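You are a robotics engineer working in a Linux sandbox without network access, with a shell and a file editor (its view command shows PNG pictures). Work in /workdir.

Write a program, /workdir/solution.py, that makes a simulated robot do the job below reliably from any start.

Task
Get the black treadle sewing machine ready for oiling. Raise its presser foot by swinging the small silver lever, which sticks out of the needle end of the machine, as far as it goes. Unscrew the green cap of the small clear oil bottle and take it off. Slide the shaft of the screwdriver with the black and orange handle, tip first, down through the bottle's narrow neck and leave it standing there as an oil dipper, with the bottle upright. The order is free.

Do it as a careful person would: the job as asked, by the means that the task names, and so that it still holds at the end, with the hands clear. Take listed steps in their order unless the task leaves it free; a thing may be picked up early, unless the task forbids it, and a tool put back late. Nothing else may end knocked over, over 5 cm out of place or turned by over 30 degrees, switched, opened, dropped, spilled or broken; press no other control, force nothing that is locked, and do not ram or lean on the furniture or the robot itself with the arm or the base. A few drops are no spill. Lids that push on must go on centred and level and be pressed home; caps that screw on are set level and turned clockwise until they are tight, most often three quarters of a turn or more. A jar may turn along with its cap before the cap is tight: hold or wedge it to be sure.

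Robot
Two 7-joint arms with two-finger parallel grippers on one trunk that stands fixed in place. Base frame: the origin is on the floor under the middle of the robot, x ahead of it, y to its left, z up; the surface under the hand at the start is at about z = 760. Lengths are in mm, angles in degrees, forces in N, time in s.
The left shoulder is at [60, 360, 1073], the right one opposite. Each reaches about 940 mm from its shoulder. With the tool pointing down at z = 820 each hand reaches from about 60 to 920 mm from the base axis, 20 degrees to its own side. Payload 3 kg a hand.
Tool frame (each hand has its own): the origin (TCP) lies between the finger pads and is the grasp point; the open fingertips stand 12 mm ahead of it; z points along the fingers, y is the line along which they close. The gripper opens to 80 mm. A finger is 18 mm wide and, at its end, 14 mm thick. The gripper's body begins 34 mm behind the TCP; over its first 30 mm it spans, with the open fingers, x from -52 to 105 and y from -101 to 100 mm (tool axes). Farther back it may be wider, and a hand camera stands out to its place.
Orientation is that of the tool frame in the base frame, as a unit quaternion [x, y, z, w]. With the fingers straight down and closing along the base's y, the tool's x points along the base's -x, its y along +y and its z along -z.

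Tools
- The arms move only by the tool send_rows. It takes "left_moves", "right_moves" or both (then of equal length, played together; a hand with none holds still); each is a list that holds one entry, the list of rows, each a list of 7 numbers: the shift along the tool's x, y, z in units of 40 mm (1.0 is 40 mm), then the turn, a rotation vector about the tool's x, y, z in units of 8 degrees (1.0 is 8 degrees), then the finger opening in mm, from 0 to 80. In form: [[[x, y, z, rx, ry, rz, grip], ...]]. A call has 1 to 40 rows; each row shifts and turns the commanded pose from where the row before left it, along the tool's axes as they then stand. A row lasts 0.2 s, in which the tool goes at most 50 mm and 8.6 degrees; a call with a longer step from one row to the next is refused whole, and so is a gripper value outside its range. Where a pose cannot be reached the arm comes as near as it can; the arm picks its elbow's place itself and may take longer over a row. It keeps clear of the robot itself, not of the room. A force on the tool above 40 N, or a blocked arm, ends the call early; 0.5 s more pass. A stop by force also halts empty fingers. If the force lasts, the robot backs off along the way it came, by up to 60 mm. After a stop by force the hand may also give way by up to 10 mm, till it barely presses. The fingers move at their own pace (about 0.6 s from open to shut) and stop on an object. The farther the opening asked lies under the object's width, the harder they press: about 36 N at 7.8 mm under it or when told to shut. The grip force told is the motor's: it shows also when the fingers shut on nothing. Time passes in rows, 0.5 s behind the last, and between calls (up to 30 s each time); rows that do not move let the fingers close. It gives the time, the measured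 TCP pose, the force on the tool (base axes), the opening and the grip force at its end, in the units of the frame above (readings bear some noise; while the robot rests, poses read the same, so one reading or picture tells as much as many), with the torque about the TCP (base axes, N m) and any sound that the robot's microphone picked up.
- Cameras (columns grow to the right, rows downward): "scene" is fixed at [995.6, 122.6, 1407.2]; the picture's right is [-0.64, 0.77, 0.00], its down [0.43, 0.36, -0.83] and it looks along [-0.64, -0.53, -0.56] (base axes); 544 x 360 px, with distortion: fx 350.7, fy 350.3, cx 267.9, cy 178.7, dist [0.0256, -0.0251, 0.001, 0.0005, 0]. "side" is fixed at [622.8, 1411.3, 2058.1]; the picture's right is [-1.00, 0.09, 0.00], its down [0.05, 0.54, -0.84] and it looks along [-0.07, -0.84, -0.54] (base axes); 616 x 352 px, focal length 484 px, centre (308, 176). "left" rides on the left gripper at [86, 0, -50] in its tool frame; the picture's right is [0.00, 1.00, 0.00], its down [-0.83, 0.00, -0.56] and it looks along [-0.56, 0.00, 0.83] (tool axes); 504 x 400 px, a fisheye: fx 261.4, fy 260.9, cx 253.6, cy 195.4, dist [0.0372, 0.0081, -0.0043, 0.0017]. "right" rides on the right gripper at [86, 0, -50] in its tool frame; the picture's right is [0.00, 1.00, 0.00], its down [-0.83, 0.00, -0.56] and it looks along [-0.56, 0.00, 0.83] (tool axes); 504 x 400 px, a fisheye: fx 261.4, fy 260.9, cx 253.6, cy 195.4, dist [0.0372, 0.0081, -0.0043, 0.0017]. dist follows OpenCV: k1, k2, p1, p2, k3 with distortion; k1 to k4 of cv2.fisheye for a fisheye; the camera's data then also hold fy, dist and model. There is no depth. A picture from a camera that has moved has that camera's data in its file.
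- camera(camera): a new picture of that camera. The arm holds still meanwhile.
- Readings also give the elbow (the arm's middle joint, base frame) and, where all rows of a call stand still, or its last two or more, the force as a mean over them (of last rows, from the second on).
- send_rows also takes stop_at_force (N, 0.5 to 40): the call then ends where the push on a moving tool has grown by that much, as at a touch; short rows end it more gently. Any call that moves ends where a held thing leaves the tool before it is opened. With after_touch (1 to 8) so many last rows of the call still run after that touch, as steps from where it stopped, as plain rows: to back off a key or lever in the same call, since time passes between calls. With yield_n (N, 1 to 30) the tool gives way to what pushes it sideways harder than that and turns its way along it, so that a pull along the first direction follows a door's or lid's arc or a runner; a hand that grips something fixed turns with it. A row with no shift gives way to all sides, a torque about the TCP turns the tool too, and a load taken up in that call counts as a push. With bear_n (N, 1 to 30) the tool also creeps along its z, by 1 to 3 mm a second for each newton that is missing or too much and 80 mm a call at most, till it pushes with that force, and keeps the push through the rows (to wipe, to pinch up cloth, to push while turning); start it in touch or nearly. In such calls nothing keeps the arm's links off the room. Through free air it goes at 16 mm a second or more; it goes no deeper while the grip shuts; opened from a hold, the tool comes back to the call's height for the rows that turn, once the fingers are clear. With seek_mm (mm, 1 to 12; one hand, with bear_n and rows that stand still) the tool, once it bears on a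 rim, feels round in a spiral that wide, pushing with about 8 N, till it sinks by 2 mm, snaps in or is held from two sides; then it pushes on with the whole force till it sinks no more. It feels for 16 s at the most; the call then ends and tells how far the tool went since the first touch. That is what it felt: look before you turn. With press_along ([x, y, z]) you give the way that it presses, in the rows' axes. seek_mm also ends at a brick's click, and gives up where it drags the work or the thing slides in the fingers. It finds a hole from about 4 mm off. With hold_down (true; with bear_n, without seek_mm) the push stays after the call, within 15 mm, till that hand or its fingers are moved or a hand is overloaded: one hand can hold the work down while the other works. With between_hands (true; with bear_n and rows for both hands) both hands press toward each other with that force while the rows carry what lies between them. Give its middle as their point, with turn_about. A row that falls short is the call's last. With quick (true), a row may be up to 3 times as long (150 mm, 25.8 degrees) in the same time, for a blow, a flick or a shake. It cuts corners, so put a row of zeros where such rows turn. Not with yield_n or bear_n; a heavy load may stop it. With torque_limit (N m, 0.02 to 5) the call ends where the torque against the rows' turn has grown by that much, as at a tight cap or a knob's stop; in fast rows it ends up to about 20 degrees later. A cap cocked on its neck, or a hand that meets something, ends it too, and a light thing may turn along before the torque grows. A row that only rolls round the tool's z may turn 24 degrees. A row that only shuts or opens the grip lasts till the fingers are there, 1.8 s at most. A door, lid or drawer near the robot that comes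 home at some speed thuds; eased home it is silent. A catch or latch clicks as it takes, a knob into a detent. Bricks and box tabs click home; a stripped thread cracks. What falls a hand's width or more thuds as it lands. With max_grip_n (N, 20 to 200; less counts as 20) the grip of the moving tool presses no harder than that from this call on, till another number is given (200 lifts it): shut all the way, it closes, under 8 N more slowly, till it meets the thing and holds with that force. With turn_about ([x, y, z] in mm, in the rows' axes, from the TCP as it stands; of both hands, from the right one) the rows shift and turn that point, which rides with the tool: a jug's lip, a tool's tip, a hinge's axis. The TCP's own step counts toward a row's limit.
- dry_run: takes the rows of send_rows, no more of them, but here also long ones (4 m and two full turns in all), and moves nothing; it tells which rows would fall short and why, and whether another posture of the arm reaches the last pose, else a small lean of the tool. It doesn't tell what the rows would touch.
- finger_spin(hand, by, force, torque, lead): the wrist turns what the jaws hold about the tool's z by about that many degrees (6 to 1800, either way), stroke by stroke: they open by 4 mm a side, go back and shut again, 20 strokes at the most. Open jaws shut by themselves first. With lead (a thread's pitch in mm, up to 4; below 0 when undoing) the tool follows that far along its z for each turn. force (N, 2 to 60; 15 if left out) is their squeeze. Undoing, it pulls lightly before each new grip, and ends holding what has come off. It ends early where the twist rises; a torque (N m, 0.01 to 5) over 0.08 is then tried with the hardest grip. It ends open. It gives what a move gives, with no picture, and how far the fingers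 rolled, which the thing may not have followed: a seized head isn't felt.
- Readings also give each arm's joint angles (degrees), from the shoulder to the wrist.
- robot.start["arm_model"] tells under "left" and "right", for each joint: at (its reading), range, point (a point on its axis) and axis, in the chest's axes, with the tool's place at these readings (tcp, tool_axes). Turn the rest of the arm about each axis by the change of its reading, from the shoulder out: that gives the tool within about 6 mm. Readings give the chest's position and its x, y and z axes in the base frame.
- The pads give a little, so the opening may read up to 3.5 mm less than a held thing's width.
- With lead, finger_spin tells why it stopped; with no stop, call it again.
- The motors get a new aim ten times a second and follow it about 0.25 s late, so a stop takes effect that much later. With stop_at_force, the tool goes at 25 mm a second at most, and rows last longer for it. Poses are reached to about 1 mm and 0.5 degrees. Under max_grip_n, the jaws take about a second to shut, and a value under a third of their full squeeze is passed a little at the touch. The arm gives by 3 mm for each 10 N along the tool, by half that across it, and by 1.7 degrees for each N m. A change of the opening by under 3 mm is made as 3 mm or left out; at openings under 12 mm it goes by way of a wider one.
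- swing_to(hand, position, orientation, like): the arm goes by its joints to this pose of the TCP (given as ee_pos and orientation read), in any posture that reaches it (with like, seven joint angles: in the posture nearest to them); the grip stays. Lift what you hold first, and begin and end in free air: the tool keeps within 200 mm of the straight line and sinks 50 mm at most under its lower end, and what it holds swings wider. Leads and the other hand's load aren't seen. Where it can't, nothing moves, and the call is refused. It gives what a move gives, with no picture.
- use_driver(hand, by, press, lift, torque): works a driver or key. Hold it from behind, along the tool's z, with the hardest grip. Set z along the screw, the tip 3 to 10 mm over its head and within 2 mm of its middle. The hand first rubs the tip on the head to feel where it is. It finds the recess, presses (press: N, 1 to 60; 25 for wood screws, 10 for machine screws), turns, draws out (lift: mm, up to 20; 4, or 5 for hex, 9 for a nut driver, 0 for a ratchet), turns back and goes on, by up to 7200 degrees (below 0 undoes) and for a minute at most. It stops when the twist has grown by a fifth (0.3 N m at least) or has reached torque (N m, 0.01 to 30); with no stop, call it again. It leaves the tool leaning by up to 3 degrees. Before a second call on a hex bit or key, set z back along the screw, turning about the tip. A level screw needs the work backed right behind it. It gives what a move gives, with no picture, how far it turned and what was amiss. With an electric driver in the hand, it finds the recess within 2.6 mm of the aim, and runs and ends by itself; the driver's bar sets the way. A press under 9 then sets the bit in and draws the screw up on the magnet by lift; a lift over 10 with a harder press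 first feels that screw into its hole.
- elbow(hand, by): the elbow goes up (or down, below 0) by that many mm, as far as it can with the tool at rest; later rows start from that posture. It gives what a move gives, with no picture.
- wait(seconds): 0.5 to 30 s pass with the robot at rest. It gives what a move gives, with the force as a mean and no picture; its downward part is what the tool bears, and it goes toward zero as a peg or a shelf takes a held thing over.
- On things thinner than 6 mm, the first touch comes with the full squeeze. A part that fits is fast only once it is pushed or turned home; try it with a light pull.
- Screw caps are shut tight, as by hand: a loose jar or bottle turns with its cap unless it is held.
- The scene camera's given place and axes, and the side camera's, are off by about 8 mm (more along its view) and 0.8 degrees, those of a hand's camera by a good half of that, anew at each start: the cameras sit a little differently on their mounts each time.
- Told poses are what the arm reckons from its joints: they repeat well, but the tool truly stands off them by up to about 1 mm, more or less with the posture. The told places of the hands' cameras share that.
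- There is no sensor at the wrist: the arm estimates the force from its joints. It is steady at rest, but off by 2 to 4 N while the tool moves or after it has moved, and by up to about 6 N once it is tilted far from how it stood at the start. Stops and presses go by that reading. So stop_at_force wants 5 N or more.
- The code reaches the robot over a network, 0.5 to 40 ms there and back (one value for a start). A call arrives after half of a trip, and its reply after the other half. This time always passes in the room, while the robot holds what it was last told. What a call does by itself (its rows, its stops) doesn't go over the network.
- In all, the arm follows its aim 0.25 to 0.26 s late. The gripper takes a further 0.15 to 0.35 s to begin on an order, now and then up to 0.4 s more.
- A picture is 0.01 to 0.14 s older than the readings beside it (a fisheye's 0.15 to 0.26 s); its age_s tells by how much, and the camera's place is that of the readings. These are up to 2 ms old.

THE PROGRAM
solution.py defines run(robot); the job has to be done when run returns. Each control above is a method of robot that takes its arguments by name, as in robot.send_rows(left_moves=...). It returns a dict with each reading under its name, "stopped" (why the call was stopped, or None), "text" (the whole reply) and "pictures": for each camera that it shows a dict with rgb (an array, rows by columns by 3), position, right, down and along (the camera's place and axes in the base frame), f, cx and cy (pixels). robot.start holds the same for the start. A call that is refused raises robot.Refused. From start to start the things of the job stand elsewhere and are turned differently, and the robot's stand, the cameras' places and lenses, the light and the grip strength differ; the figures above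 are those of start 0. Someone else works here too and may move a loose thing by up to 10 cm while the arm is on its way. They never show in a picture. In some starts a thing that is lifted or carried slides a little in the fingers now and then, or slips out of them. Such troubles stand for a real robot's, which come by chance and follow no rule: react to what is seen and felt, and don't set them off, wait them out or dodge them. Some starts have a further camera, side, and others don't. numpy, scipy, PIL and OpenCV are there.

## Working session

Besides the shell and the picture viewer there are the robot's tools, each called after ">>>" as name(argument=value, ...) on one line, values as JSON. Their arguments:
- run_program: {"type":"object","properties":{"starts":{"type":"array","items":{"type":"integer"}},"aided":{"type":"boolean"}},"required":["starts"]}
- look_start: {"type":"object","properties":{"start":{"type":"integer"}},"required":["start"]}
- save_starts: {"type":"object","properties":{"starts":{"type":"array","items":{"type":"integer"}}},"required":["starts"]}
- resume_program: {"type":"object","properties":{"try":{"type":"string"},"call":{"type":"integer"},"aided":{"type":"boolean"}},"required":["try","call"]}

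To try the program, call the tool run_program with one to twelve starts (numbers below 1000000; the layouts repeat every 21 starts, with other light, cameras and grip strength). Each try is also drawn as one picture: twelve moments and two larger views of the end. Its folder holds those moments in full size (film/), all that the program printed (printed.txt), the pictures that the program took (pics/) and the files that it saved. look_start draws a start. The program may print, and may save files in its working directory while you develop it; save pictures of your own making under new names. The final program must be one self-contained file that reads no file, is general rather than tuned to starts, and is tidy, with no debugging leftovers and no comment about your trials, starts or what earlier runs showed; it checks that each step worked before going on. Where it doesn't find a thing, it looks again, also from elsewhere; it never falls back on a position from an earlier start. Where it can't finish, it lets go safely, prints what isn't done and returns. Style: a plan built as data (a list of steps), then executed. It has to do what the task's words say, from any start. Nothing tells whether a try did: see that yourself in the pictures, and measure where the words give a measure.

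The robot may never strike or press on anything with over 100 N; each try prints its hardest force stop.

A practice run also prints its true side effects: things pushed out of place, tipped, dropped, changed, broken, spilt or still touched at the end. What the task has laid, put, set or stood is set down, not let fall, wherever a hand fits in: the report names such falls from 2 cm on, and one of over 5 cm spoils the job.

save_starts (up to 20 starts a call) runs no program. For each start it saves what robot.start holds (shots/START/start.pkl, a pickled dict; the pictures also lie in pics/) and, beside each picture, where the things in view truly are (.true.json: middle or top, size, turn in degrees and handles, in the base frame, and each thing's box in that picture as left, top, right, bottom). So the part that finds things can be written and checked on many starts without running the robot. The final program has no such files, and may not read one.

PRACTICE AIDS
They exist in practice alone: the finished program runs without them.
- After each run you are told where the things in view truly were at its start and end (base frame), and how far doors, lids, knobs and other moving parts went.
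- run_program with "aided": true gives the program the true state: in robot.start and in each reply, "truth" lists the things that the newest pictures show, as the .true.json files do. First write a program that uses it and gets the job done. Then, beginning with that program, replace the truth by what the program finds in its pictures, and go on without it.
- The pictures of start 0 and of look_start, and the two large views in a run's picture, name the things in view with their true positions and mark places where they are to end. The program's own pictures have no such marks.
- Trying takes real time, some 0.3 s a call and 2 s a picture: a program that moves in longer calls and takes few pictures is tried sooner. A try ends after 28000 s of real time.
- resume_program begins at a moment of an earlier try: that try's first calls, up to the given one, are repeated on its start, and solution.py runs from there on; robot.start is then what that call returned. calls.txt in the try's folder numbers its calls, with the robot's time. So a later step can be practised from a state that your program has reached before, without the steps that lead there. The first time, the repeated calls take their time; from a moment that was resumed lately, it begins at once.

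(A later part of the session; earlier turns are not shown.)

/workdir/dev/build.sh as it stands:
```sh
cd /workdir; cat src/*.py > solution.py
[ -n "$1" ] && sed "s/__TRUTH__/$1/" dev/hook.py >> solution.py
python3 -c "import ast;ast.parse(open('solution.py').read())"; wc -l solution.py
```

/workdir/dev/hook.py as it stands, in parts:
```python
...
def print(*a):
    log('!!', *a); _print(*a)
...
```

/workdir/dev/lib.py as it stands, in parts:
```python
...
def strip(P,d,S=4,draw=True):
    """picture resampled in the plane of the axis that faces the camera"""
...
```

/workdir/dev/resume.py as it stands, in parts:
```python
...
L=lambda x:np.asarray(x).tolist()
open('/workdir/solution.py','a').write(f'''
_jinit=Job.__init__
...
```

```bash
cd /workdir; sed -n 960,1420p solution.py
```

```text
        self.driver_home = None         # where it lay last
        self.grip = None                # the screwdriver in the frame of the tool that holds it
        self.grip_picture = None        # that grip, as the holding hand saw it
        self.lever_down = self.uncapped = self.dipped = False

    def holder_of(self, thing):
        return next((arm for arm in self.arms if arm.holds == thing), None)

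    def hands_free(self):
        return self.machine is not None and not any(arm.holds for arm in self.arms)

    def may_doubt(self, place):
        """A thing that was doubted, and then found in the same place again, is believed there."""
        return self.doubted is None or norm(self.doubted - place) > 8

    def supposing(self, **places):
        """The job as it would be with things in other places."""
        job = copy(self)
        vars(job).update(places)
        return job

    def solids(self):
        solids = [solid._replace(centre=in_base(self.machine, solid.centre), yaw=self.machine.yaw)
                  for solid in KEEP_OUT] + ROBOT_STAND
        if self.bottle is not None:
            solids += [column("bottle", self.bottle, BOTTLE_RADIUS + 1, TABLE, 870),
                       column("neck", self.bottle, CAP_RADIUS + 1, 870, 916)]
        if self.cap is not None:
            solids.append(column("cap", self.cap, CAP_RADIUS + 3, TABLE, TABLE + 15))
        if self.driver is not None:
            collar, direction = self.driver
            solids += [Solid("driver", collar + direction * along, np.array([half, 0]), radius,
                             TABLE, high, bearing(direction))
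                       for along, half, radius, high in ((-51, 35, 18, 793), (51, 51, 4, 778))]
        elif self.driver_home is not None and not self.holder_of("screwdriver"):
            solids.append(column("dipper", self.bottle, 28, NECK_LEVEL, NECK_LEVEL + 110))
        return solids

    def space(self, arm, opening=None, load=None, touch=(), without=(), other=None):
        """An idle other arm counts as being at rest, since it goes there before this one moves."""
        partner = arm.partner
        if other is None:
            other = partner.posture if partner.holds or partner.resting else partner.rest
        solids = [solid for solid in self.solids() if solid.name not in without] + trunk(partner)
        return Space(arm, solids, partner.body(other), arm.width if opening is None else opening,
                     arm.load if load is None else load, touch)

    def choices(self, arm, ways, costs=None, start=None, gap=NEAR_GAP, leeway=LEEWAY, **space):
        """The best posture for each of the ways that the arm can follow, the best way first."""
        best = {}
        for index, postures, merit in self.space(arm, **space).options(
                ways, arm.posture, costs, start, gap, leeway):
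            best.setdefault(index, Choice(arm, ways[index], postures, merit, index))
        return list(best.values())

    def onward(self, arm, start, ways, costs=None, **space):
        """Choices that the tool can get to from a posture in straight lines: up, over and down."""
        (p,), (r,) = arm.tool(start[None])
        leads = [[(at_height(p, first[2]) if first[2] > p[2] else at_height(first, p[2]), rotation),
                  (first, rotation)] for (first, rotation), *_ in ways]
        untouching = [choice.key for choice in self.choices(
            arm, [[(p, r), *lead] for lead in leads], start=start, **dict(space, touch=()))]
        joined = [[(p, r), *lead, *way[1:]] for lead, way in zip(leads, ways)]
        return [choice._replace(way=ways[choice.key], lead=leads[choice.key], postures=(
            choice.postures[nearest_posture(choice, ways[choice.key][0]):]))
            for choice in self.choices(arm, joined, costs, start, **space)
            if choice.key in untouching]

    def swing_to(self, arm, posture, **space):
        """Takes the arm to a posture by a free route; tells whether there was one."""
        arm.back_out()
        route = self.space(arm, **space).route(arm.posture, posture, self.rng)
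        if route is None:
            return False
        arm.resting = False
        legs = [np.linspace(first, last, int(np.abs(last - first).max() / 50) + 2)[1:]
                for first, last in zip(route, route[1:])]
        return all(arm.swing(step) for leg in legs for step in leg)

    def send_to_rest(self, arm):
        """Takes the arm to its rest; if the other one is idle and in the way, that goes first."""
        partner = arm.partner
        if not arm.resting and not self.swing_to(arm, arm.rest, other=partner.posture):
            if (partner.holds or partner.resting
                    or not self.swing_to(partner, partner.rest, other=arm.posture)):
                raise Setback(f"the {arm.name} arm has no free way to its rest")
            partner.resting = True
            self.send_to_rest(arm)
        arm.resting = True

    def travel(self, choices, purpose):
        """Takes an arm to the start of the best choice that can be got to, and returns that one."""
        for choice in sorted(choices, key=lambda choice: -choice.merit)[:6]:
            if not choice.arm.partner.holds:
                self.send_to_rest(choice.arm.partner)
            if choice.lead:
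                choice.arm.glide(choice.lead)
            if choice.lead or self.swing_to(choice.arm, choice.postures[0]):
                return choice
        raise Setback(f"no arm has a free way to {purpose}")

    def check_way(self, arm, way, **space):
        """Makes sure that the arm can go this way from the posture that it truly has."""
        free = self.space(arm, other=arm.partner.posture, **space)
        if not free.options([[arm.target, *way]], start=arm.posture, gap=-4, leeway=4):
            raise Setback(f"the {arm.name} arm's way is not free")

    def views(self, arm, sights, distances, dips, unlike=(), other=None):
        """Choices of poses from which the arm's camera has a clear view of the sights.

        Better are the nearer ones, those that look along none of the directions `unlike`, and
        those that show no sight low in the picture, where the fingers are.
        """
        sights = np.reshape(sights, (-1, 3))
        middle = sights.mean(0)
        blinds = [solid for solid in self.solids()
                  if solid_gaps([solid], sights[None], np.full(len(sights), 12.0)).min() > 0]
        space = self.space(arm, other=None if other is None else other[0])
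        ways, costs = [], []
        for azimuth, dip, distance in product(range(-140, 141, 20), dips, distances):
            along = aim(self.machine.yaw + azimuth, dip)[:, 2]
            eye = middle - along * distance
            lines = np.linspace(sights + unit(eye - sights) * 30, eye, 14).reshape(1, -1, 3)
            width = np.full(lines.shape[1], 3.0)
            if min(solid_gaps(blinds, lines, width).min(), space.other_gap(lines, width)[0]) < 0:
                continue
            likeness = max([abs(along @ direction) for direction in unlike], default=0)
            for roll in range(0, 360, 45):
                lens = aim(self.machine.yaw + azimuth, dip, roll)
                lowest = max(unit(sights - eye) @ -lens[:, 0])
                ways.append([(eye - lens @ LENS[1].T @ LENS[0], lens @ LENS[1].T)])
                costs.append(50 * (distance / distances[0] - 1) + 90 * likeness ** 4 + 120 * lowest)
        return self.choices(arm, ways, costs, gap=FREE_GAP, other=other) if ways else []

    def viewer(self, sights, distances=(280, 350, 450), dips=(45, 65), unlike=()):
        """Takes a free hand to where it sees the sights, and returns its arm."""
        choices = [choice._replace(merit=choice.merit - 10 * arm.resting)
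                   for arm in self.arms if not arm.holds
                   for choice in self.views(arm, sights, distances, dips, unlike)]
        return self.travel(choices, "a good view").arm

    def seek(self, name, find, pictures=(), near=None):
        """What `find` finds in the pictures at hand, or else in new ones from changing sides."""
        found, directions = find(pictures) if pictures else None, []
        spots = list(in_base(self.machine, [(-170, y, 800) for y in (260, 40, 400, 150)]))
        for spot in spots if near is None else [near, near, *spots]:
            if found is not None:
                break
            with suppress(Setback):
                picture = self.viewer(spot, unlike=directions[-2:]).picture()
                found = find([picture])
                directions.append(picture.axes[:, 2])
        if found is None:
            raise Setback(f"the {name} is not to be seen")
        return found


def nearest_posture(choice, pose):
    """Which of the postures along a choice is the one at this pose."""
    p, r = choice.arm.tool(choice.postures)
    return int(np.argmin(norm(p - pose[0]) + norm(twist(r, pose[1]))))


# ---------------------------------------------------------------------------------------------
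# The steps: the machine
# ---------------------------------------------------------------------------------------------

LEVER_PIVOT = np.array([25.0, 160.0, 874.0])    # in the machine's frame, level with the push
LEVER_PADDLE = np.array([-63.0, 0.0, 19.0])     # from there to the top of the paddle, when it is up
LEVER_SWING = 50.0
FINGER_END = np.array([9.0, 7.0])               # half the sides of a fingertip


def rest_posture(job, arm):
    """A posture at the arm's own side, well away from the work."""
    work = in_base(job.machine, (-150, 150, 900))
    places = product((100, 220, 340), (380, 520, 660), (1120, 1220), (135, 180, 225))
    ways = [[(np.array([x, y * np.sign(arm.shoulder[1]), z]), aim(azimuth, 90))]
            for x, y, z, azimuth in places]
    costs = [-min(norm(way[0][0] - work), 560) / 4 for way in ways]
    choices = job.choices(arm, ways, costs, gap=40)
    return choices[0].postures[0] if choices else arm.posture


def survey(job):
    """Calibrates the hand cameras and finds the machine; the hands turn to look again."""
    shots = {arm: [] for arm in job.arms}
    for angle in (0, 35, -70, 35):
        for arm in job.arms:
            if angle:
                arm.glide([(arm.target[0], arm.target[1] @ turn(UP, angle))])
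            shots[arm].append(arm.shot())
            arm.lens = find_lens([Picture(*shot, LENS) for shot in shots[arm]], arm.width)
        if any(arm.lens is None for arm in job.arms):
            continue
        pictures = [Picture(*shot, arm.lens) for arm in job.arms for shot in shots[arm]]
        job.machine = find_machine(pictures)
        if job.machine is not None:
            for arm in job.arms:
                arm.rest, arm.resting = rest_posture(job, arm), False
            job.bottle = locate_bottle(job, pictures)
            job.driver = find_lying_driver(pictures, job.machine)
            return
    raise Setback("the sewing machine is not to be seen")


def lever_pose(machine, rotation, finger, angle):
    """The pose at which the leading corner of an open finger touches the paddle at this angle."""
    swing = turn(UP, machine.yaw) @ turn(-Y, angle)
    corner = np.append(FINGER_END * np.tanh(-5 * swing[:, 2] @ rotation[:, :2]), FINGERTIP)
    corner[1] += finger * (OPEN / 2 + FINGER_END[1])
    return in_base(machine, LEVER_PIVOT) + swing @ LEVER_PADDLE - rotation @ corner, rotation


def lever_way(machine, rotation, finger):
    push = [lever_pose(machine, rotation, finger, angle)
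            for angle in (-12, 5, 24, 42, LEVER_SWING, LEVER_SWING + 11)]
    return [(push[0][0] - rotation[:, 2] * 35, rotation), *push]


def lever_choices(job):
    ways = [lever_way(job.machine, aim(job.machine.yaw + azimuth, pitch, roll), finger)
            for azimuth, pitch, roll, finger
            in product(range(-90, 11, 10), range(10, 51, 10), range(0, 360, 15), (1, -1))]
    return [choice for arm in job.arms
            for choice in job.choices(arm, ways, gap=2, opening=OPEN, touch=["lever"])]


def swing_lever(job):
    """Pushes the lever down along its arc until its stop is felt."""
    bed_end = in_base(job.machine, [(-80, 165, 770), (-80, 60, 770), (20, 175, 770)])
    directions = []
    for _ in range(3):
        picture = job.viewer(bed_end, (250, 320, 420), (40, 55), directions).picture()
        directions.append(picture.axes[:, 2])
        machine = find_machine([picture], job.machine)
        if machine is not None:
            job.machine = machine
            break
    else:
        raise Setback("the machine's bed is not to be seen from near")
    choices = lever_choices(job)
    if not choices:
        make_room(job, lever_choices)
    choice = job.travel(choices or lever_choices(job), "the lever")
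    arm, (above, *push) = choice.arm, choice.way[1:]
    arm.jaws(OPEN)
    job.check_way(arm, [above, *push], touch=["lever"])
    arm.way_in = OPEN, choice.way
    arm.glide([above], mm=12)
    stopped = arm.move(push[:3], mm=5) or arm.move(push[3:], mm=1.5, stop_at_force=12)
    job.lever_down = bool(stopped) and norm(arm.pose[0] - push[3][0]) < 11
    arm.back_out()
    if not job.lever_down:
        raise Setback("the lever's stop was not felt where it should be")


# ---------------------------------------------------------------------------------------------
# The steps: the bottle and its cap
# ---------------------------------------------------------------------------------------------

HOLD_LEVEL, CAP_GRIP_LEVEL = 820.0, 911.0
GENTLE_GRIP = 30
THREAD_TURN, STROKES = 360.0, (120.0, 90.0, 60.0)
CAP_OPENING = 50.0
CAP_BALLS = np.array([[0, 0, 3, 18.0]])
BOTTLE = ["bottle", "neck"]
IN_PLACE = 35.0         # how far from its place the bottle may be left


def on_free_table(job, places, radius, without=()):
    """Which of the places on the table have this much room around them."""
    solids = [solid._replace(low=TABLE) for solid in job.solids()
              if solid.name not in ["table", "wall", "laundry", "dipper", *without]]
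    room = solid_gaps(solids, places[None] + UP * 3, np.full(len(places), radius))[0].min(1)
    local = ((places - job.machine.origin) @ turn(UP, job.machine.yaw))[:, :2]
    low, high = np.transpose(TABLE_TOP)
    return (room > 0) & (local > low + radius).all(1) & (local < high - radius).all(1)


def locate_bottle(job, pictures):
    """The foot of the bottle: by the cap while that is on, else by its body; or None."""
    if not job.uncapped:
        cap = find_cap(pictures, job.machine)
        return None if cap is None else at_height(cap, TABLE)
    places = table_lattice(job.machine, 6, TABLE)
    places = places[norm(places - job.bottle) < 130]
    return find_open_bottle(pictures, places[on_free_table(job, places, 15, BOTTLE)])


def find_bottle(job, pictures=()):
    near = None if job.bottle is None else job.bottle + UP * 90
    job.bottle = job.seek("bottle", lambda pictures: locate_bottle(job, pictures), pictures, near)


def bottle_in_doubt(job, picture):
    """Whether the picture fails to show the bottle in its place."""
    foot = (find_open_bottle([picture], job.bottle[None]) if job.uncapped
            else locate_bottle(job, [picture]))
    return (foot is None or norm(foot - job.bottle) > 10) and job.may_doubt(job.bottle)


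def check_bottle(job, picture):
    if bottle_in_doubt(job, picture):
        job.doubted, job.neck_sure = job.bottle, False
        find_bottle(job, [picture])
        raise Setback("the bottle did not seem to be where it was")


def hold_way(foot, rotation):
    grip = at_height(foot, HOLD_LEVEL + 25 * rotation[2, 2] + 2)
    back = -unit(at_height(rotation[:, 2], 0))
    return [(grip + back * away + UP * up, rotation) for away, up in ((105, 60), (70, 25), (0, 0))]


def hold_choices(job):
    ways = [hold_way(job.bottle, aim(job.machine.yaw + azimuth, pitch))
            for azimuth, pitch in product(range(-110, 111, 10), (3, 8))]
    return [choice for arm in job.arms
            for choice in job.choices(arm, ways, opening=OPEN, without=BOTTLE)]


def spin_way(foot, azimuth, stroke):
    """Down to the cap, round by a stroke, and up."""
    grip, first, last = at_height(foot, CAP_GRIP_LEVEL), aim(azimuth, 90), aim(azimuth + stroke, 90)
    return [(grip + UP * 80, first), (grip, first), (grip, last), (grip + UP * 40, last)]


def spin_choices(job, arm, holder_posture, **limits):
    spins = list(product(range(0, 360, 15), STROKES))
    ways = [spin_way(job.bottle, job.machine.yaw + azimuth, stroke) for azimuth, stroke in spins]
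    costs = [(STROKES[0] - stroke) / 10 for _, stroke in spins]
    return job.choices(arm, ways, costs, opening=CAP_OPENING, without=BOTTLE, other=holder_posture,
                       **limits)


def partnered_holds(job):
    """The ways to hold the bottle that leave the other hand a way to turn the cap."""
    holds = []
    for hold in hold_choices(job):
        for spin in spin_choices(job, hold.arm.partner, hold.postures[-1])[:1]:
            merits = hold.merit, spin.merit
            holds.append(hold._replace(merit=min(merits) + sum(merits) / 4))
    return holds


def grasp_bottle(job, choices):
    """Takes the bottle by its body, after a last look at it; returns the arm."""
    choice = job.travel(choices, "the bottle")
    arm, (standoff, rotation), expected = choice.arm, choice.way[0], job.bottle
    arm.jaws(OPEN)
    if job.uncapped:
        check_bottle(job, arm.picture())
    else:
        find_bottle(job, [arm.picture()])
    if norm(job.bottle - expected) > 15 or norm(arm.pose[0] - standoff) > 5:
        raise Setback("the bottle is not where it was")
    way = hold_way(job.bottle, rotation)
    job.check_way(arm, way, without=BOTTLE)
    arm.way_in = OPEN, way
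    arm.glide(way[:2])
    check_bottle(job, arm.picture())
    if not arm.move(way[2:], mm=5, stop_at_force=9):
        arm.jaws(0, GENTLE_GRIP)
        if abs(arm.width - 2 * BOTTLE_RADIUS) < 5:
            arm.take("bottle")
            job.doubted = None
            return arm
    raise Setback("the bottle did not come between the fingers")


def ease_off(arm):
    """Lets go of the bottle; fingers that stay close to it for a while keep it from rocking."""
    arm.jaws(2 * BOTTLE_RADIUS + 4)
    arm.call("wait", seconds=1.5)
    arm.back_out()


def carry_way(foot, goal, rotation):
    """From the grip on the bottle just above the table to the goal, and away from there."""
    start, end = hold_way(foot, rotation), hold_way(goal, rotation)
    lifted = [(way[2][0] + UP * 12, rotation) for way in (start, end)]
    return [start[2], *lifted, *end[::-1]]


def carrying_holds(job, holds, goal):
    """Those ways to hold the bottle from which it can be carried to the goal."""
    kept = []
    for hold in holds:
        p, r = hold.way[-1]
        load = np.array([[*(at_height(job.bottle, z) - p) @ r, 27] for z in (790, 830, 885)])
        carries = job.choices(hold.arm, [carry_way(job.bottle, goal, r)], start=hold.postures[-1],
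                              opening=OPEN, load=load, without=BOTTLE, touch=["table"])
        kept += [hold._replace(merit=min(hold.merit, carry.merit)) for carry in carries]
    return kept


def carry_bottle(job, holds, goal):
    """Sets the bottle down at the goal, or as far on the way there as the hand gets with it."""
    arm = grasp_bottle(job, holds)
    rotation = arm.target[1]
    _, *over, down = carry_way(job.bottle, goal, rotation)[:4]
    if job.bottle_home is None:
        job.bottle_home = job.bottle
    try:
        arm.move(over, mm=10)
        arm.move([(at_height(arm.target[0], down[0][2]), rotation)], mm=3)
    finally:
        job.bottle, job.neck_sure = at_height(arm.pose[0], TABLE), False
        arm.way_in = OPEN, hold_way(job.bottle, rotation)
        ease_off(arm)
        if norm(job.bottle - job.bottle_home) < IN_PLACE:
            job.bottle_home = None
    if norm(job.bottle - goal) > 10:
        raise Setback("the bottle did not get to its goal")


def make_room(job, choices_of, least=GOOD):
    """Stands the bottle at the nearest place where there are good choices for the work at hand."""
    places = table_lattice(job.machine, 35, TABLE)
    places = places[on_free_table(job, places, 40, BOTTLE) & (norm(places - job.bottle) > 25)]
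    holds = hold_choices(job)
    for place in places[np.argsort(norm(places - job.bottle))][:40]:
        carrying = carrying_holds(job, holds, place)
        if carrying and best_merit(choices_of(job.supposing(bottle=place))) > least:
            return carry_bottle(job, carrying, place)
    raise Setback("there is no better place for the bottle")


def hold_bottle(job):
    """Holds the bottle so that the other hand can get at the cap."""
    if job.driver and not hold_choices(job):
        shift_driver(job, hold_choices)
    holds = partnered_holds(job)
    if not holds:
        make_room(job, partnered_holds)
    grasp_bottle(job, holds or partnered_holds(job))


def unscrew_cap(job):
    """Turns the cap stroke by stroke, and lifts it once it has come off its thread."""
    holder = job.holder_of("bottle")
    choice = job.travel(spin_choices(job, holder.partner, holder.posture, **EASED), "the cap")
    arm, stroke = choice.arm, norm(twist(choice.way[1][1], choice.way[2][1]))
    arm.jaws(CAP_OPENING)
    foot = locate_bottle(job, [arm.picture()])
    if foot is not None and norm(foot - job.bottle) < 12:
        job.bottle = foot
    above, grip, *_ = way = [(at_height(job.bottle, p[2]), r) for p, r in choice.way]
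    job.check_way(arm, way, without=BOTTLE)
    arm.way_in = CAP_OPENING, [above, grip]
    arm.glide([above, (grip[0] + UP * 22, grip[1])])
    if arm.move([grip], mm=4, stop_at_force=9):
        raise Setback("the fingers met something beside the cap")
    for turned in np.arange(stroke, 3 * THREAD_TURN, stroke):
        if arm.roll(-stroke, 0, GENTLE_GRIP) or abs(arm.width - 2 * CAP_RADIUS) > 6:
            job.uncapped = arm.width < 2 * CAP_RADIUS - 6
            raise Setback("the cap is not between the fingers")
        if turned > THREAD_TURN - 1 and lift_cap(arm):
            arm.take("cap", CAP_BALLS)
            job.uncapped, arm.way_in = True, None
```

```bash
cd /workdir; sed -n 1420,1865p solution.py
```

```text
            job.uncapped, arm.way_in = True, None
            arm.glide(way[3:])
            return
        arm.roll(stroke, CAP_OPENING, GENTLE_GRIP)
    raise Setback("the cap did not come off")


def lift_cap(arm):
    """Pulls lightly; a cap that does not come along is let go again."""
    seat = arm.target
    if not arm.move([arm.shifted(UP * 14)], mm=2, stop_at_force=9) and arm.width > CAP_RADIUS:
        return True
    arm.jaws(CAP_OPENING)
    arm.glide([seat])
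    return False


def lay_cap_down(job):
    """Lays the cap on the table, away from the bottle, its place and the screwdriver."""
    arm = job.holder_of("cap")
    home = job.bottle if job.bottle_home is None else job.bottle_home
    needed = [Solid("", (home + job.bottle) / 2, np.array([norm(home - job.bottle) / 2, 0]),
                    BOTTLE_RADIUS, TABLE, 800, bearing(home - job.bottle))]
    needed += [solid for solid in job.solids() if solid.name == "driver"]
    places = table_lattice(job.machine, 30, TABLE)
    places = places[on_free_table(job, places, 45)]
    room = solid_gaps(needed, places[None] + UP * 3, np.zeros(len(places)))[0].min(1)
    ways, costs = [], []
    for k, angle in product(np.flatnonzero(room > 45), range(-150, 181, 30)):
        ways.append([(places[k] + UP * up, turn(UP, angle) @ arm.target[1]) for up in (90, 22, 12)])
        costs.append(norm(places[k] - job.bottle) / 12 + abs(angle) / 12 - min(room[k], 110) / 3)
    space = dict(opening=CAP_OPENING, touch=["table"])
    way = job.travel(job.onward(arm, arm.posture, ways, costs, **space)
                     or job.choices(arm, ways, costs, **space), "a place for the cap").way
    arm.glide(way[1:2])
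    arm.move([arm.shifted(-UP * 14)], mm=1.5, stop_at_force=7)
    job.cap, arm.way_in = at_height(way[2][0], TABLE), (CAP_OPENING, way[::2])
    arm.back_out()


def find_fallen_cap(job):
    """Finds a cap that has slipped out of the hand: back on the neck, or on the table."""
    picture = job.viewer(job.bottle + UP * 90).picture()
    cap = find_cap([picture], job.machine)
    if cap is not None and norm(at_height(cap, TABLE) - job.bottle) < 10:
        job.uncapped = False
    else:
        job.cap = job.seek("cap", lambda seen: find_cap(seen, job.machine, TABLE), [picture])


def release_bottle(job):
    arm = job.holder_of("bottle")
    if not arm.partner.holds:
        with suppress(Setback):
            job.send_to_rest(arm.partner)
    ease_off(arm)


def return_bottle(job):
    places = job.bottle_home + lattice((12, 12, 0), (2, 2, 0))
    holds = hold_choices(job)
    for place in places[np.argsort(norm(places - job.bottle_home))][:21]:
        carrying = carrying_holds(job, holds, place)
        if carrying:
            return carry_bottle(job, carrying, place)
    raise Setback("the bottle cannot be carried back")


def look_into_neck(job):
    """Sees from above that the neck is open, just where it is, and whether it stands still."""
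    for _ in range(3):
        arm = job.viewer(at_height(job.bottle, NECK_LEVEL), (140, 180, 240), (89, 84))
        pictures = [arm.picture() for _ in range(3)]
        necks = [find_neck(picture, job.bottle) for picture in pictures]
        necks = [neck for neck in necks if neck is not None]
        if len(necks) > 1:
            job.bottle, job.neck_sure = at_height(np.mean(necks, axis=0), TABLE), True
            job.rocking = np.ptp(necks, axis=0).max() > 2
            return
        find_bottle(job, pictures[-1:])
    raise Setback("the open neck is not to be seen")


def steady_bottle(job):
    ease_off(grasp_bottle(job, hold_choices(job)))
    job.rocking = job.neck_sure = False


# ---------------------------------------------------------------------------------------------
# The steps: the screwdriver
# ---------------------------------------------------------------------------------------------

DRIVER_OPENING = 48.0
TIP_CLEARANCE = 20.0            # of the tip over the neck, while it is lined up
# A way to pinch the screwdriver: how far from the collar, the fingers' lean toward the tip, the
# camera's side, the hand's tilt about the handle, its turn away from square, and how far it lifts.
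Pinch = namedtuple("Pinch", "along lean side tilt skew lift", defaults=[40])


def pinches(alongs, most_lean, step, tilts, skews):
    leans = range(-most_lean, most_lean + 1, step)
    return [Pinch(*pinch) for pinch in product(alongs, leans, (1, -1), tilts, skews)]


FIRM_PINCHES = pinches((-62, -50, -38), 30, 10, [0], [0])
ALL_PINCHES = (pinches((-76, -56, -38, -14, 25, 55), 45, 15, [0], range(-24, 25, 12))
               + pinches((-76, -56, -40), 30, 15, [-14, 14], range(-24, 25, 12)))
AT_DRIVER = dict(opening=DRIVER_OPENING, touch=["table", "bed"], without=["driver", "dipper"])


def find_driver(job, pictures=()):
    """Finds the screwdriver: standing in the open bottle, or lying on the table."""
    def find(pictures):
        standing = let_go and find_dipper(pictures, job.bottle)
        return standing or find_lying_driver(pictures, job.machine)

    let_go = job.driver is None and job.driver_home is not None
    near = None if job.driver is None else job.driver.collar
    if let_go:
        near = (at_height(job.bottle, NECK_LEVEL) + job.driver_home.collar) / 2
        job.neck_sure = False
    found = job.seek("screwdriver", find, pictures, near)
    job.dipped = found.collar[2] > TABLE + 100
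    job.driver = None if job.dipped else found


def driver_balls(grip):
    return np.array([[*grip.collar + grip.direction * along, radius] for along, radius in
                     ((-86, 17), (-60, 17), (-35, 16), (-12, 15), (15, 7), (35, 8), (55, 9),
                      (75, 10), (95, 11))])


def pick_way(driver, pinch):
    """From above onto the screwdriver, as deep as the table lets the fingers go, and up again."""
    azimuth = bearing(driver.direction) + pinch.skew
    r = turn(heading(azimuth), pinch.tilt) @ aim(azimuth, 90 - pinch.lean, 90 - 90 * pinch.side)
    sink = np.abs(r[2]) @ [FINGER_END[0], DRIVER_OPENING / 2 + 2 * FINGER_END[1], FINGERTIP]
    middle = driver.collar + driver.direction * pinch.along
    grip = middle - r[:, 2] * max(2, (middle[2] - sink - TABLE - 1) / r[2, 2])
    return [(grip - r[:, 2] * back + UP * up, r)
            for back, up in ((110, 0), (35, 0), (0, 0), (pinch.lift / 2, pinch.lift / 2))]


def pick_choices(job, offered):
    ways = [pick_way(job.driver, pinch) for pinch in offered]
    costs = [(abs(along + 56) + abs(lean - 5)) / 3 + (abs(tilt) + abs(skew)) * 0.7
             for along, lean, _, tilt, skew, _ in offered]
    return [pick._replace(key=offered[pick.key])
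            for arm in job.arms for pick in job.choices(arm, ways, costs, **AT_DRIVER)[:10]]


def dip_way(foot, grip, azimuth):
    """Tip over the neck, collar on the neck, and away from the handle."""
    r = axes(-UP, heading(azimuth)) @ axes(grip.direction, UP).T
    seated = at_height(foot, NECK_LEVEL) - r @ grip.collar
    shifts = UP * (SHAFT + TIP_CLEARANCE), 0, -heading(azimuth) * 70
    return [(seated + shift, r) for shift in shifts]


def dip_choices(job, arm, grip, start, **limits):
    """Ways into the bottle; if there are any, those that lead straight on from a posture."""
    space = dict(opening=OPEN, load=driver_balls(grip), touch=BOTTLE, without=["driver", "dipper"],
                 **limits)
    ways = [dip_way(job.bottle, grip, job.machine.yaw + angle) for angle in range(-135, 136, 15)]
    return job.onward(arm, start, ways, **space) or job.choices(arm, ways, **space)


def dipping_picks(job):
    """The ways to take the screwdriver with which it can be brought into the bottle."""
    picks = []
    for pick in pick_choices(job, FIRM_PINCHES):
        grip = grip_of(job.driver, pick.way[2])
        for dip in dip_choices(job, pick.arm, grip, pick.postures[-1])[:1]:
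            picks.append(pick._replace(merit=min(pick.merit, dip.merit) + 20 * bool(dip.lead)))
    return picks


def doubt_driver(job, arm):
    """Looks anew for a screwdriver that a picture has failed to show in its place."""
    if job.may_doubt(job.driver.collar):
        job.doubted = job.driver.collar
        arm.back_out()
        find_driver(job, [arm.picture()])
        raise Setback("the screwdriver did not seem to be where it was")


def take_driver(job, choices):
    """Lifts the screwdriver off the table, after a last look at it; returns arm and pinch."""
    choice = job.travel(choices, "the screwdriver")
    arm, pinch, expected = choice.arm, choice.key, job.driver
    arm.jaws(OPEN)
    seen = find_lying_driver([arm.picture()], job.machine)
    if seen is None:
        doubt_driver(job, arm)
    job.driver = seen or expected
    if (norm(job.driver.collar - expected.collar) > 20
            or job.driver.direction @ expected.direction < 0.98):
        raise Setback("the screwdriver is not where it was")
    way = pick_way(job.driver, pinch)
    job.check_way(arm, way, **AT_DRIVER)
    arm.opening, arm.way_in = DRIVER_OPENING, (DRIVER_OPENING, way[:3])
    arm.glide(way[:2])
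    if not shows_driver(arm.picture(), job.driver, 0.27):
        doubt_driver(job, arm)
    job.doubted = None
    arm.move(way[2:3], mm=5, stop_at_force=9)
    if norm(arm.pose[0] - way[2][0]) < 8:
        arm.jaws(0)
    least, most = (2, 12) if pinch.along > 0 else (20, 36)
    if not least < arm.width < most + abs(pinch.skew) / 3:
        raise Setback("the screwdriver did not come between the fingers")
    job.grip, job.grip_picture = centred(grip_of(job.driver, arm.pose)), arm.picture()
    gripped = held_driver(job.grip, arm.pose)
    if pinch in FIRM_PINCHES and not shows_driver(job.grip_picture, gripped, 0):
        raise Setback("the handle is not gripped where it should be")
    arm.take("screwdriver", driver_balls(job.grip))
    job.driver_home, job.driver, arm.way_in = job.driver, None, None
    arm.glide(way[3:], mm=10)
    return arm, pinch


def driver_places(job, driver):
    """Free places for the screwdriver on the table, those nearest to the given one first."""
    places, shifts = [], lattice((35, 35, 30), (5, 5, 2))
    for x, y, angle in sorted(shifts, key=lambda shift: norm(shift * [1, 1, 1.5])):
        place = Driver(driver.collar + [x, y, 0], turn(UP, angle) @ driver.direction)
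        under = (place.collar + np.outer((-85, -50, 0, 45, 90), place.direction)) * [1, 1, 0]
        if on_free_table(job, under + UP * TABLE, 24, ["driver"]).all():
            places.append(place)
    return places


def set_driver_down(job, arm, place, way):
    """Goes along a way that ends with three poses: over the place, on the table, and away."""
    *over, down, away = way
    arm.glide(over, mm=12)
    arm.move([(down[0] - UP * 3, down[1])], mm=1.5, stop_at_force=7)
    job.driver, arm.way_in = place, (DRIVER_OPENING, [away, down])
    arm.back_out()


def lay_way(place, rotation, grip):
    down = place.collar - rotation @ grip.collar
    return [(down + shift, rotation) for shift in (UP * 36, UP * 10, 0, -rotation[:, 2] * 70)]


def lay_driver(job):
    """Lays the screwdriver on the table again, near where it lay."""
    arm, places = job.holder_of("screwdriver"), driver_places(job, job.driver_home)[:60]
    ways = [lay_way(place, axes(place.direction, -UP) @ axes(job.grip.direction, UP).T, job.grip)
            for place in places]
    costs = np.arange(len(places))
    choices = (job.onward(arm, arm.posture, ways, costs, **AT_DRIVER)
               or job.choices(arm, ways, costs, **AT_DRIVER))
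    choice = job.travel(choices, "a place for the screwdriver")
    set_driver_down(job, arm, places[choice.key], choice.way[1:])


def shift_way(driver, place, pinch):
    """With the screwdriver just off the table to another place, down, and away."""
    grip = pick_way(place, pinch)[2]
    return [pick_way(driver, pinch)[3], *lay_way(place, grip[1], grip_of(place, grip))]


def shifting_picks(job, places):
    """The ways to take the screwdriver to the first of the places that it can be carried to."""
    for lift in (40, 14):
        picks = pick_choices(job, [pinch._replace(lift=lift) for pinch in ALL_PINCHES])
        for place in places:
            kept = []
            for pick in picks:
                grip = grip_of(job.driver, pick.way[2])
                load = np.vstack([driver_balls(grip), driver_balls(centred(grip))])
                carries = job.choices(pick.arm, [shift_way(job.driver, place, pick.key)],
                                      start=pick.postures[-1], load=load, **AT_DRIVER)
                kept += [pick._replace(merit=pick.merit + carry.merit / 4) for carry in carries]
            if kept:
                return kept, place
    return [], None


def shift_driver(job, choices_of):
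    """Lays the screwdriver where there are good choices for the work at hand."""
    places = list(islice((place for place in driver_places(job, job.driver)
                          if best_merit(choices_of(job.supposing(driver=place))) > GOOD), 24))
    picks, place = shifting_picks(job, places)
    if not picks and shifting_picks(job.supposing(bottle=None), places)[0]:
        make_room(job, lambda job: shifting_picks(job, places)[0], 0)
        picks, place = shifting_picks(job, places)
    arm, pinch = take_driver(job, picks)
    set_driver_down(job, arm, place, shift_way(job.driver_home, place, pinch)[1:])


def pick_driver(job):
    """Takes the screwdriver so that it can be brought into the bottle, or else shifts it."""
    picks = dipping_picks(job)
    if picks:
        take_driver(job, picks)
    else:
        shift_driver(job, dipping_picks)


def watching_views(job, dip):
    """Views for the other hand of the screwdriver over the bottle, across the fingers' way."""
    sights = [at_height(job.bottle, z) for z in (800, NECK_LEVEL + 30, NECK_LEVEL + 135)]
    return job.views(dip.arm.partner, sights, (260, 330, 420, 520), (5, 20, 35, 50),
                     [dip.way[0][1][:, 2], UP], dip.postures[::2])


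def bring_over_neck(job, arm):
    """Takes the tip over the neck, and the other hand to where it sees that, if it can."""
    dips = dip_choices(job, arm, job.grip, arm.posture, **EASED)[:8]
    views = {dip.key: watching_views(job, dip) for dip in dips}
    dips = [dip._replace(merit=dip.merit + best_merit(views[dip.key]) / 2) for dip in dips]
    dip = job.travel(dips, "the bottle's neck")
    watching = any(job.swing_to(arm.partner, view.postures[0]) for view in views[dip.key][:4])
    return bearing(dip.way[1][0] - dip.way[2][0]), [arm.partner] * watching


def review_grip(job, arm, views, trust):
    """Weighs what the other hand sees of the grip against what is known, unless that has slid."""
    picture, known = arm.picture(), held_driver(job.grip, arm.pose)
    slid = slide_between(job.grip_picture, picture, job.grip) > 9
    seen = find_held_driver(views[0], known, arm.pose[1][:, 1]) if views else None
    if seen is not None:
        collar, direction = np.add(known, np.subtract(seen, known) * (1 if slid else trust))
        job.grip, job.grip_picture = grip_of(Driver(collar, unit(direction)), arm.pose), picture
        arm.load = driver_balls(job.grip)
    elif slid:
        job.neck_sure = False
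        raise Setback("the screwdriver has slid in the fingers")


def slide_in(arm, above, seated):
    """Lowers the shaft by feel; tells whether the handle came to rest on the neck."""
    arm.glide([(above[0] - UP * (TIP_CLEARANCE - 8), above[1])], mm=6, degrees=2)
    stopped = (arm.move([arm.shifted(-UP * 16)], mm=2, stop_at_force=7)
               or arm.move([(seated[0] + UP * 10, seated[1])], mm=5, stop_at_force=8)
               or arm.move([arm.shifted(-UP * 22)], mm=1.5, stop_at_force=7))
    return bool(stopped) and arm.pose[0][2] < seated[0][2] + 14


def dip_driver(job):
    """Slides the shaft into the neck and lets go; if it meets the rim, it goes by sight alone."""
    arm = job.holder_of("screwdriver")
    azimuth, watchers = bring_over_neck(job, arm)
    for trust in (0.5, 1.0):
        views = [watcher.picture() for watcher in watchers]
        for view in views:
            check_bottle(job, view)
        review_grip(job, arm, views, trust)
        above, seated, away = dip_way(job.bottle, job.grip, azimuth)
        job.check_way(arm, [above, seated, away], touch=BOTTLE)
        arm.glide([above], mm=10, degrees=3)
        if slide_in(arm, above, seated) and not any(bottle_in_doubt(job, watcher.picture())
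                                                    for watcher in watchers):
            arm.way_in = OPEN, [away, arm.target]
            arm.back_out()
            return find_driver(job, [looker.picture() for looker in [arm, *watchers]])
        arm.move([above], mm=10)
    job.neck_sure = False
    raise Setback("the screwdriver did not go into the neck")


def clear_hands(job):
    for arm in sorted(job.arms, key=lambda arm: -norm(arm.posture - arm.rest)):
        if not arm.holds:
            job.send_to_rest(arm)


# ---------------------------------------------------------------------------------------------
# The plan and its execution
# ---------------------------------------------------------------------------------------------

# The first step that is due is taken: it is ready and not done, and there are tries left for it and
# for the step that it prepares. One that has just failed twice lets the next one go first.
Step = namedtuple("Step", "name action tries done ready prepares", defaults=[None])

PLAN = [
    Step("find the sewing machine", survey, 2,
         done=lambda job: job.machine is not None,
         ready=lambda job: True),
    Step("find the bottle", find_bottle, 2,
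         done=lambda job: job.bottle is not None,
         ready=lambda job: job.machine is not None),
    Step("find the screwdriver", find_driver, 6,
         done=lambda job: job.driver or job.holder_of("screwdriver") or job.dipped,
         ready=lambda job: job.machine is not None),
    Step("raise the presser foot", swing_lever, 4,
         done=lambda job: job.lever_down,
         ready=lambda job: job.hands_free()),
    Step("hold the bottle", hold_bottle, 8,
         done=lambda job: job.holder_of("bottle") or job.uncapped,
         ready=lambda job: job.bottle is not None, prepares="unscrew the cap"),
    Step("unscrew the cap", unscrew_cap, 5,
         done=lambda job: job.uncapped,
         ready=lambda job: job.holder_of("bottle")),
    Step("lay the cap down", lay_cap_down, 6,
         done=lambda job: not job.holder_of("cap"),
         ready=lambda job: True),
    Step("see where the cap is", find_fallen_cap, 3,
         done=lambda job: job.cap is not None or not job.uncapped,
         ready=lambda job: not job.holder_of("cap")),
    Step("let go of the bottle", release_bottle, 8,
         done=lambda job: not job.holder_of("bottle"),
         ready=lambda job: True),
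    Step("look into the neck", look_into_neck, 12,
         done=lambda job: job.neck_sure or job.dipped,
         ready=lambda job: job.uncapped and job.hands_free()),
    Step("leave the bottle in its place", return_bottle, 12,
         done=lambda job: job.bottle_home is None,
         ready=lambda job: job.hands_free() and (job.neck_sure or not job.uncapped)),
    Step("steady the bottle", steady_bottle, 3,
         done=lambda job: not job.rocking or job.dipped,
         ready=lambda job: job.hands_free()),
    Step("pick up the screwdriver", pick_driver, 10,
         done=lambda job: job.holder_of("screwdriver") or job.dipped,
         ready=lambda job: job.neck_sure and job.driver,
         prepares="stand the screwdriver in the bottle"),
    Step("stand the screwdriver in the bottle", dip_driver, 10,
         done=lambda job: job.dipped,
         ready=lambda job: job.neck_sure and job.holder_of("screwdriver")),
    Step("put the screwdriver down again", lay_driver, 10,
         done=lambda job: not job.holder_of("screwdriver"),
         ready=lambda job: True),
    Step("clear the hands", clear_hands, 30,
         done=lambda job: all(arm.resting for arm in job.arms),
         ready=lambda job: True),
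]


def run(robot):
    job = Job(robot)
    tries, failed = {step.name: step.tries for step in PLAN}, []
    while due := [step for step in PLAN if step.ready(job) and not step.done(job)
                  and tries[step.name] and tries[step.prepares or step.name]]:
        step = min(due, key=lambda step: failed[-2:] == [step, step])
        tries[step.name] -= 1
        try:
            step.action(job)
            failed.clear()
        except (Setback, robot.Refused) as setback:
            print(f"{step.name}: {setback}")
            failed.append(step)
    undone = [step.name for step in PLAN if not step.done(job)]
    print("Not done: " + "; ".join(undone) if undone else "The machine is ready for oiling.")
```

```bash
cd /workdir; python3 - <<'E'
import glob,re
fs=sorted(glob.glob('src/*.py'))
for i,f in enumerate(fs):
    s=open(f).read().strip('\n')+'\n'
    if i<len(fs)-1: s+='\n\n'
    open(f,'w').write(s)
E
sh dev/build.sh; python3 - <<'E'
import re,ast
s=open('/workdir/solution.py').read()
L=s.split('\n')
for i,l in enumerate(L):
    if l.startswith('# ------') and L[i+2].startswith('# ------'):
        print(i+1, repr(L[i-3]), repr(L[i-2]), repr(L[i-1]), L[i+1])
print(max(map(len,L)), '\n\n\n\n' in s)
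import glob
old=open(glob.glob('/workdir/runs/024_*/solution.py')[0]).read()
a=ast.parse(s).body; b=ast.parse(old).body
print(len(a),len(b), all(ast.dump(x)==ast.dump(y) for x,y in zip(a,b)))
E
python3 -m pyflakes solution.py 2>&1 | head; cp solution.py dev/final_candidate_1.py
```

```text
1868 solution.py
23 '    """A step did not go as planned and has to be tried again."""' '' '' # Geometry
88 '    return np.stack(points, 1), np.stack(rotations, 1)' '' '' # The arms: kinematics and a body made of balls
220 '    return (np.sqrt(np.maximum(squared, 0)) - first_radii[:, None] - second_radii).min((1, 2))' '' '' # Free space and motion planning
407 '        return kept' '' '' # The hand cameras
524 '    return tuple(part[0] for part in lenses(error[None])) if mark > 0.3 else None' '' '' # The things of the job, and how they are found
797 '    return driver if mark > 0.48 else None' '' '' # Driving the robot
1126 '    return int(np.argmin(norm(p - pose[0]) + norm(twist(r, pose[1]))))' '' '' # The steps: the machine
1220 '        raise Setback("the lever\'s stop was not felt where it should be")' '' '' # The steps: the bottle and its cap
1511 '    job.rocking = job.neck_sure = False' '' '' # The steps: the screwdriver
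1793 '            job.send_to_rest(arm)' '' '' # The plan and its execution
100 False
180 218 True
python3.13: No module named pyflakes
```

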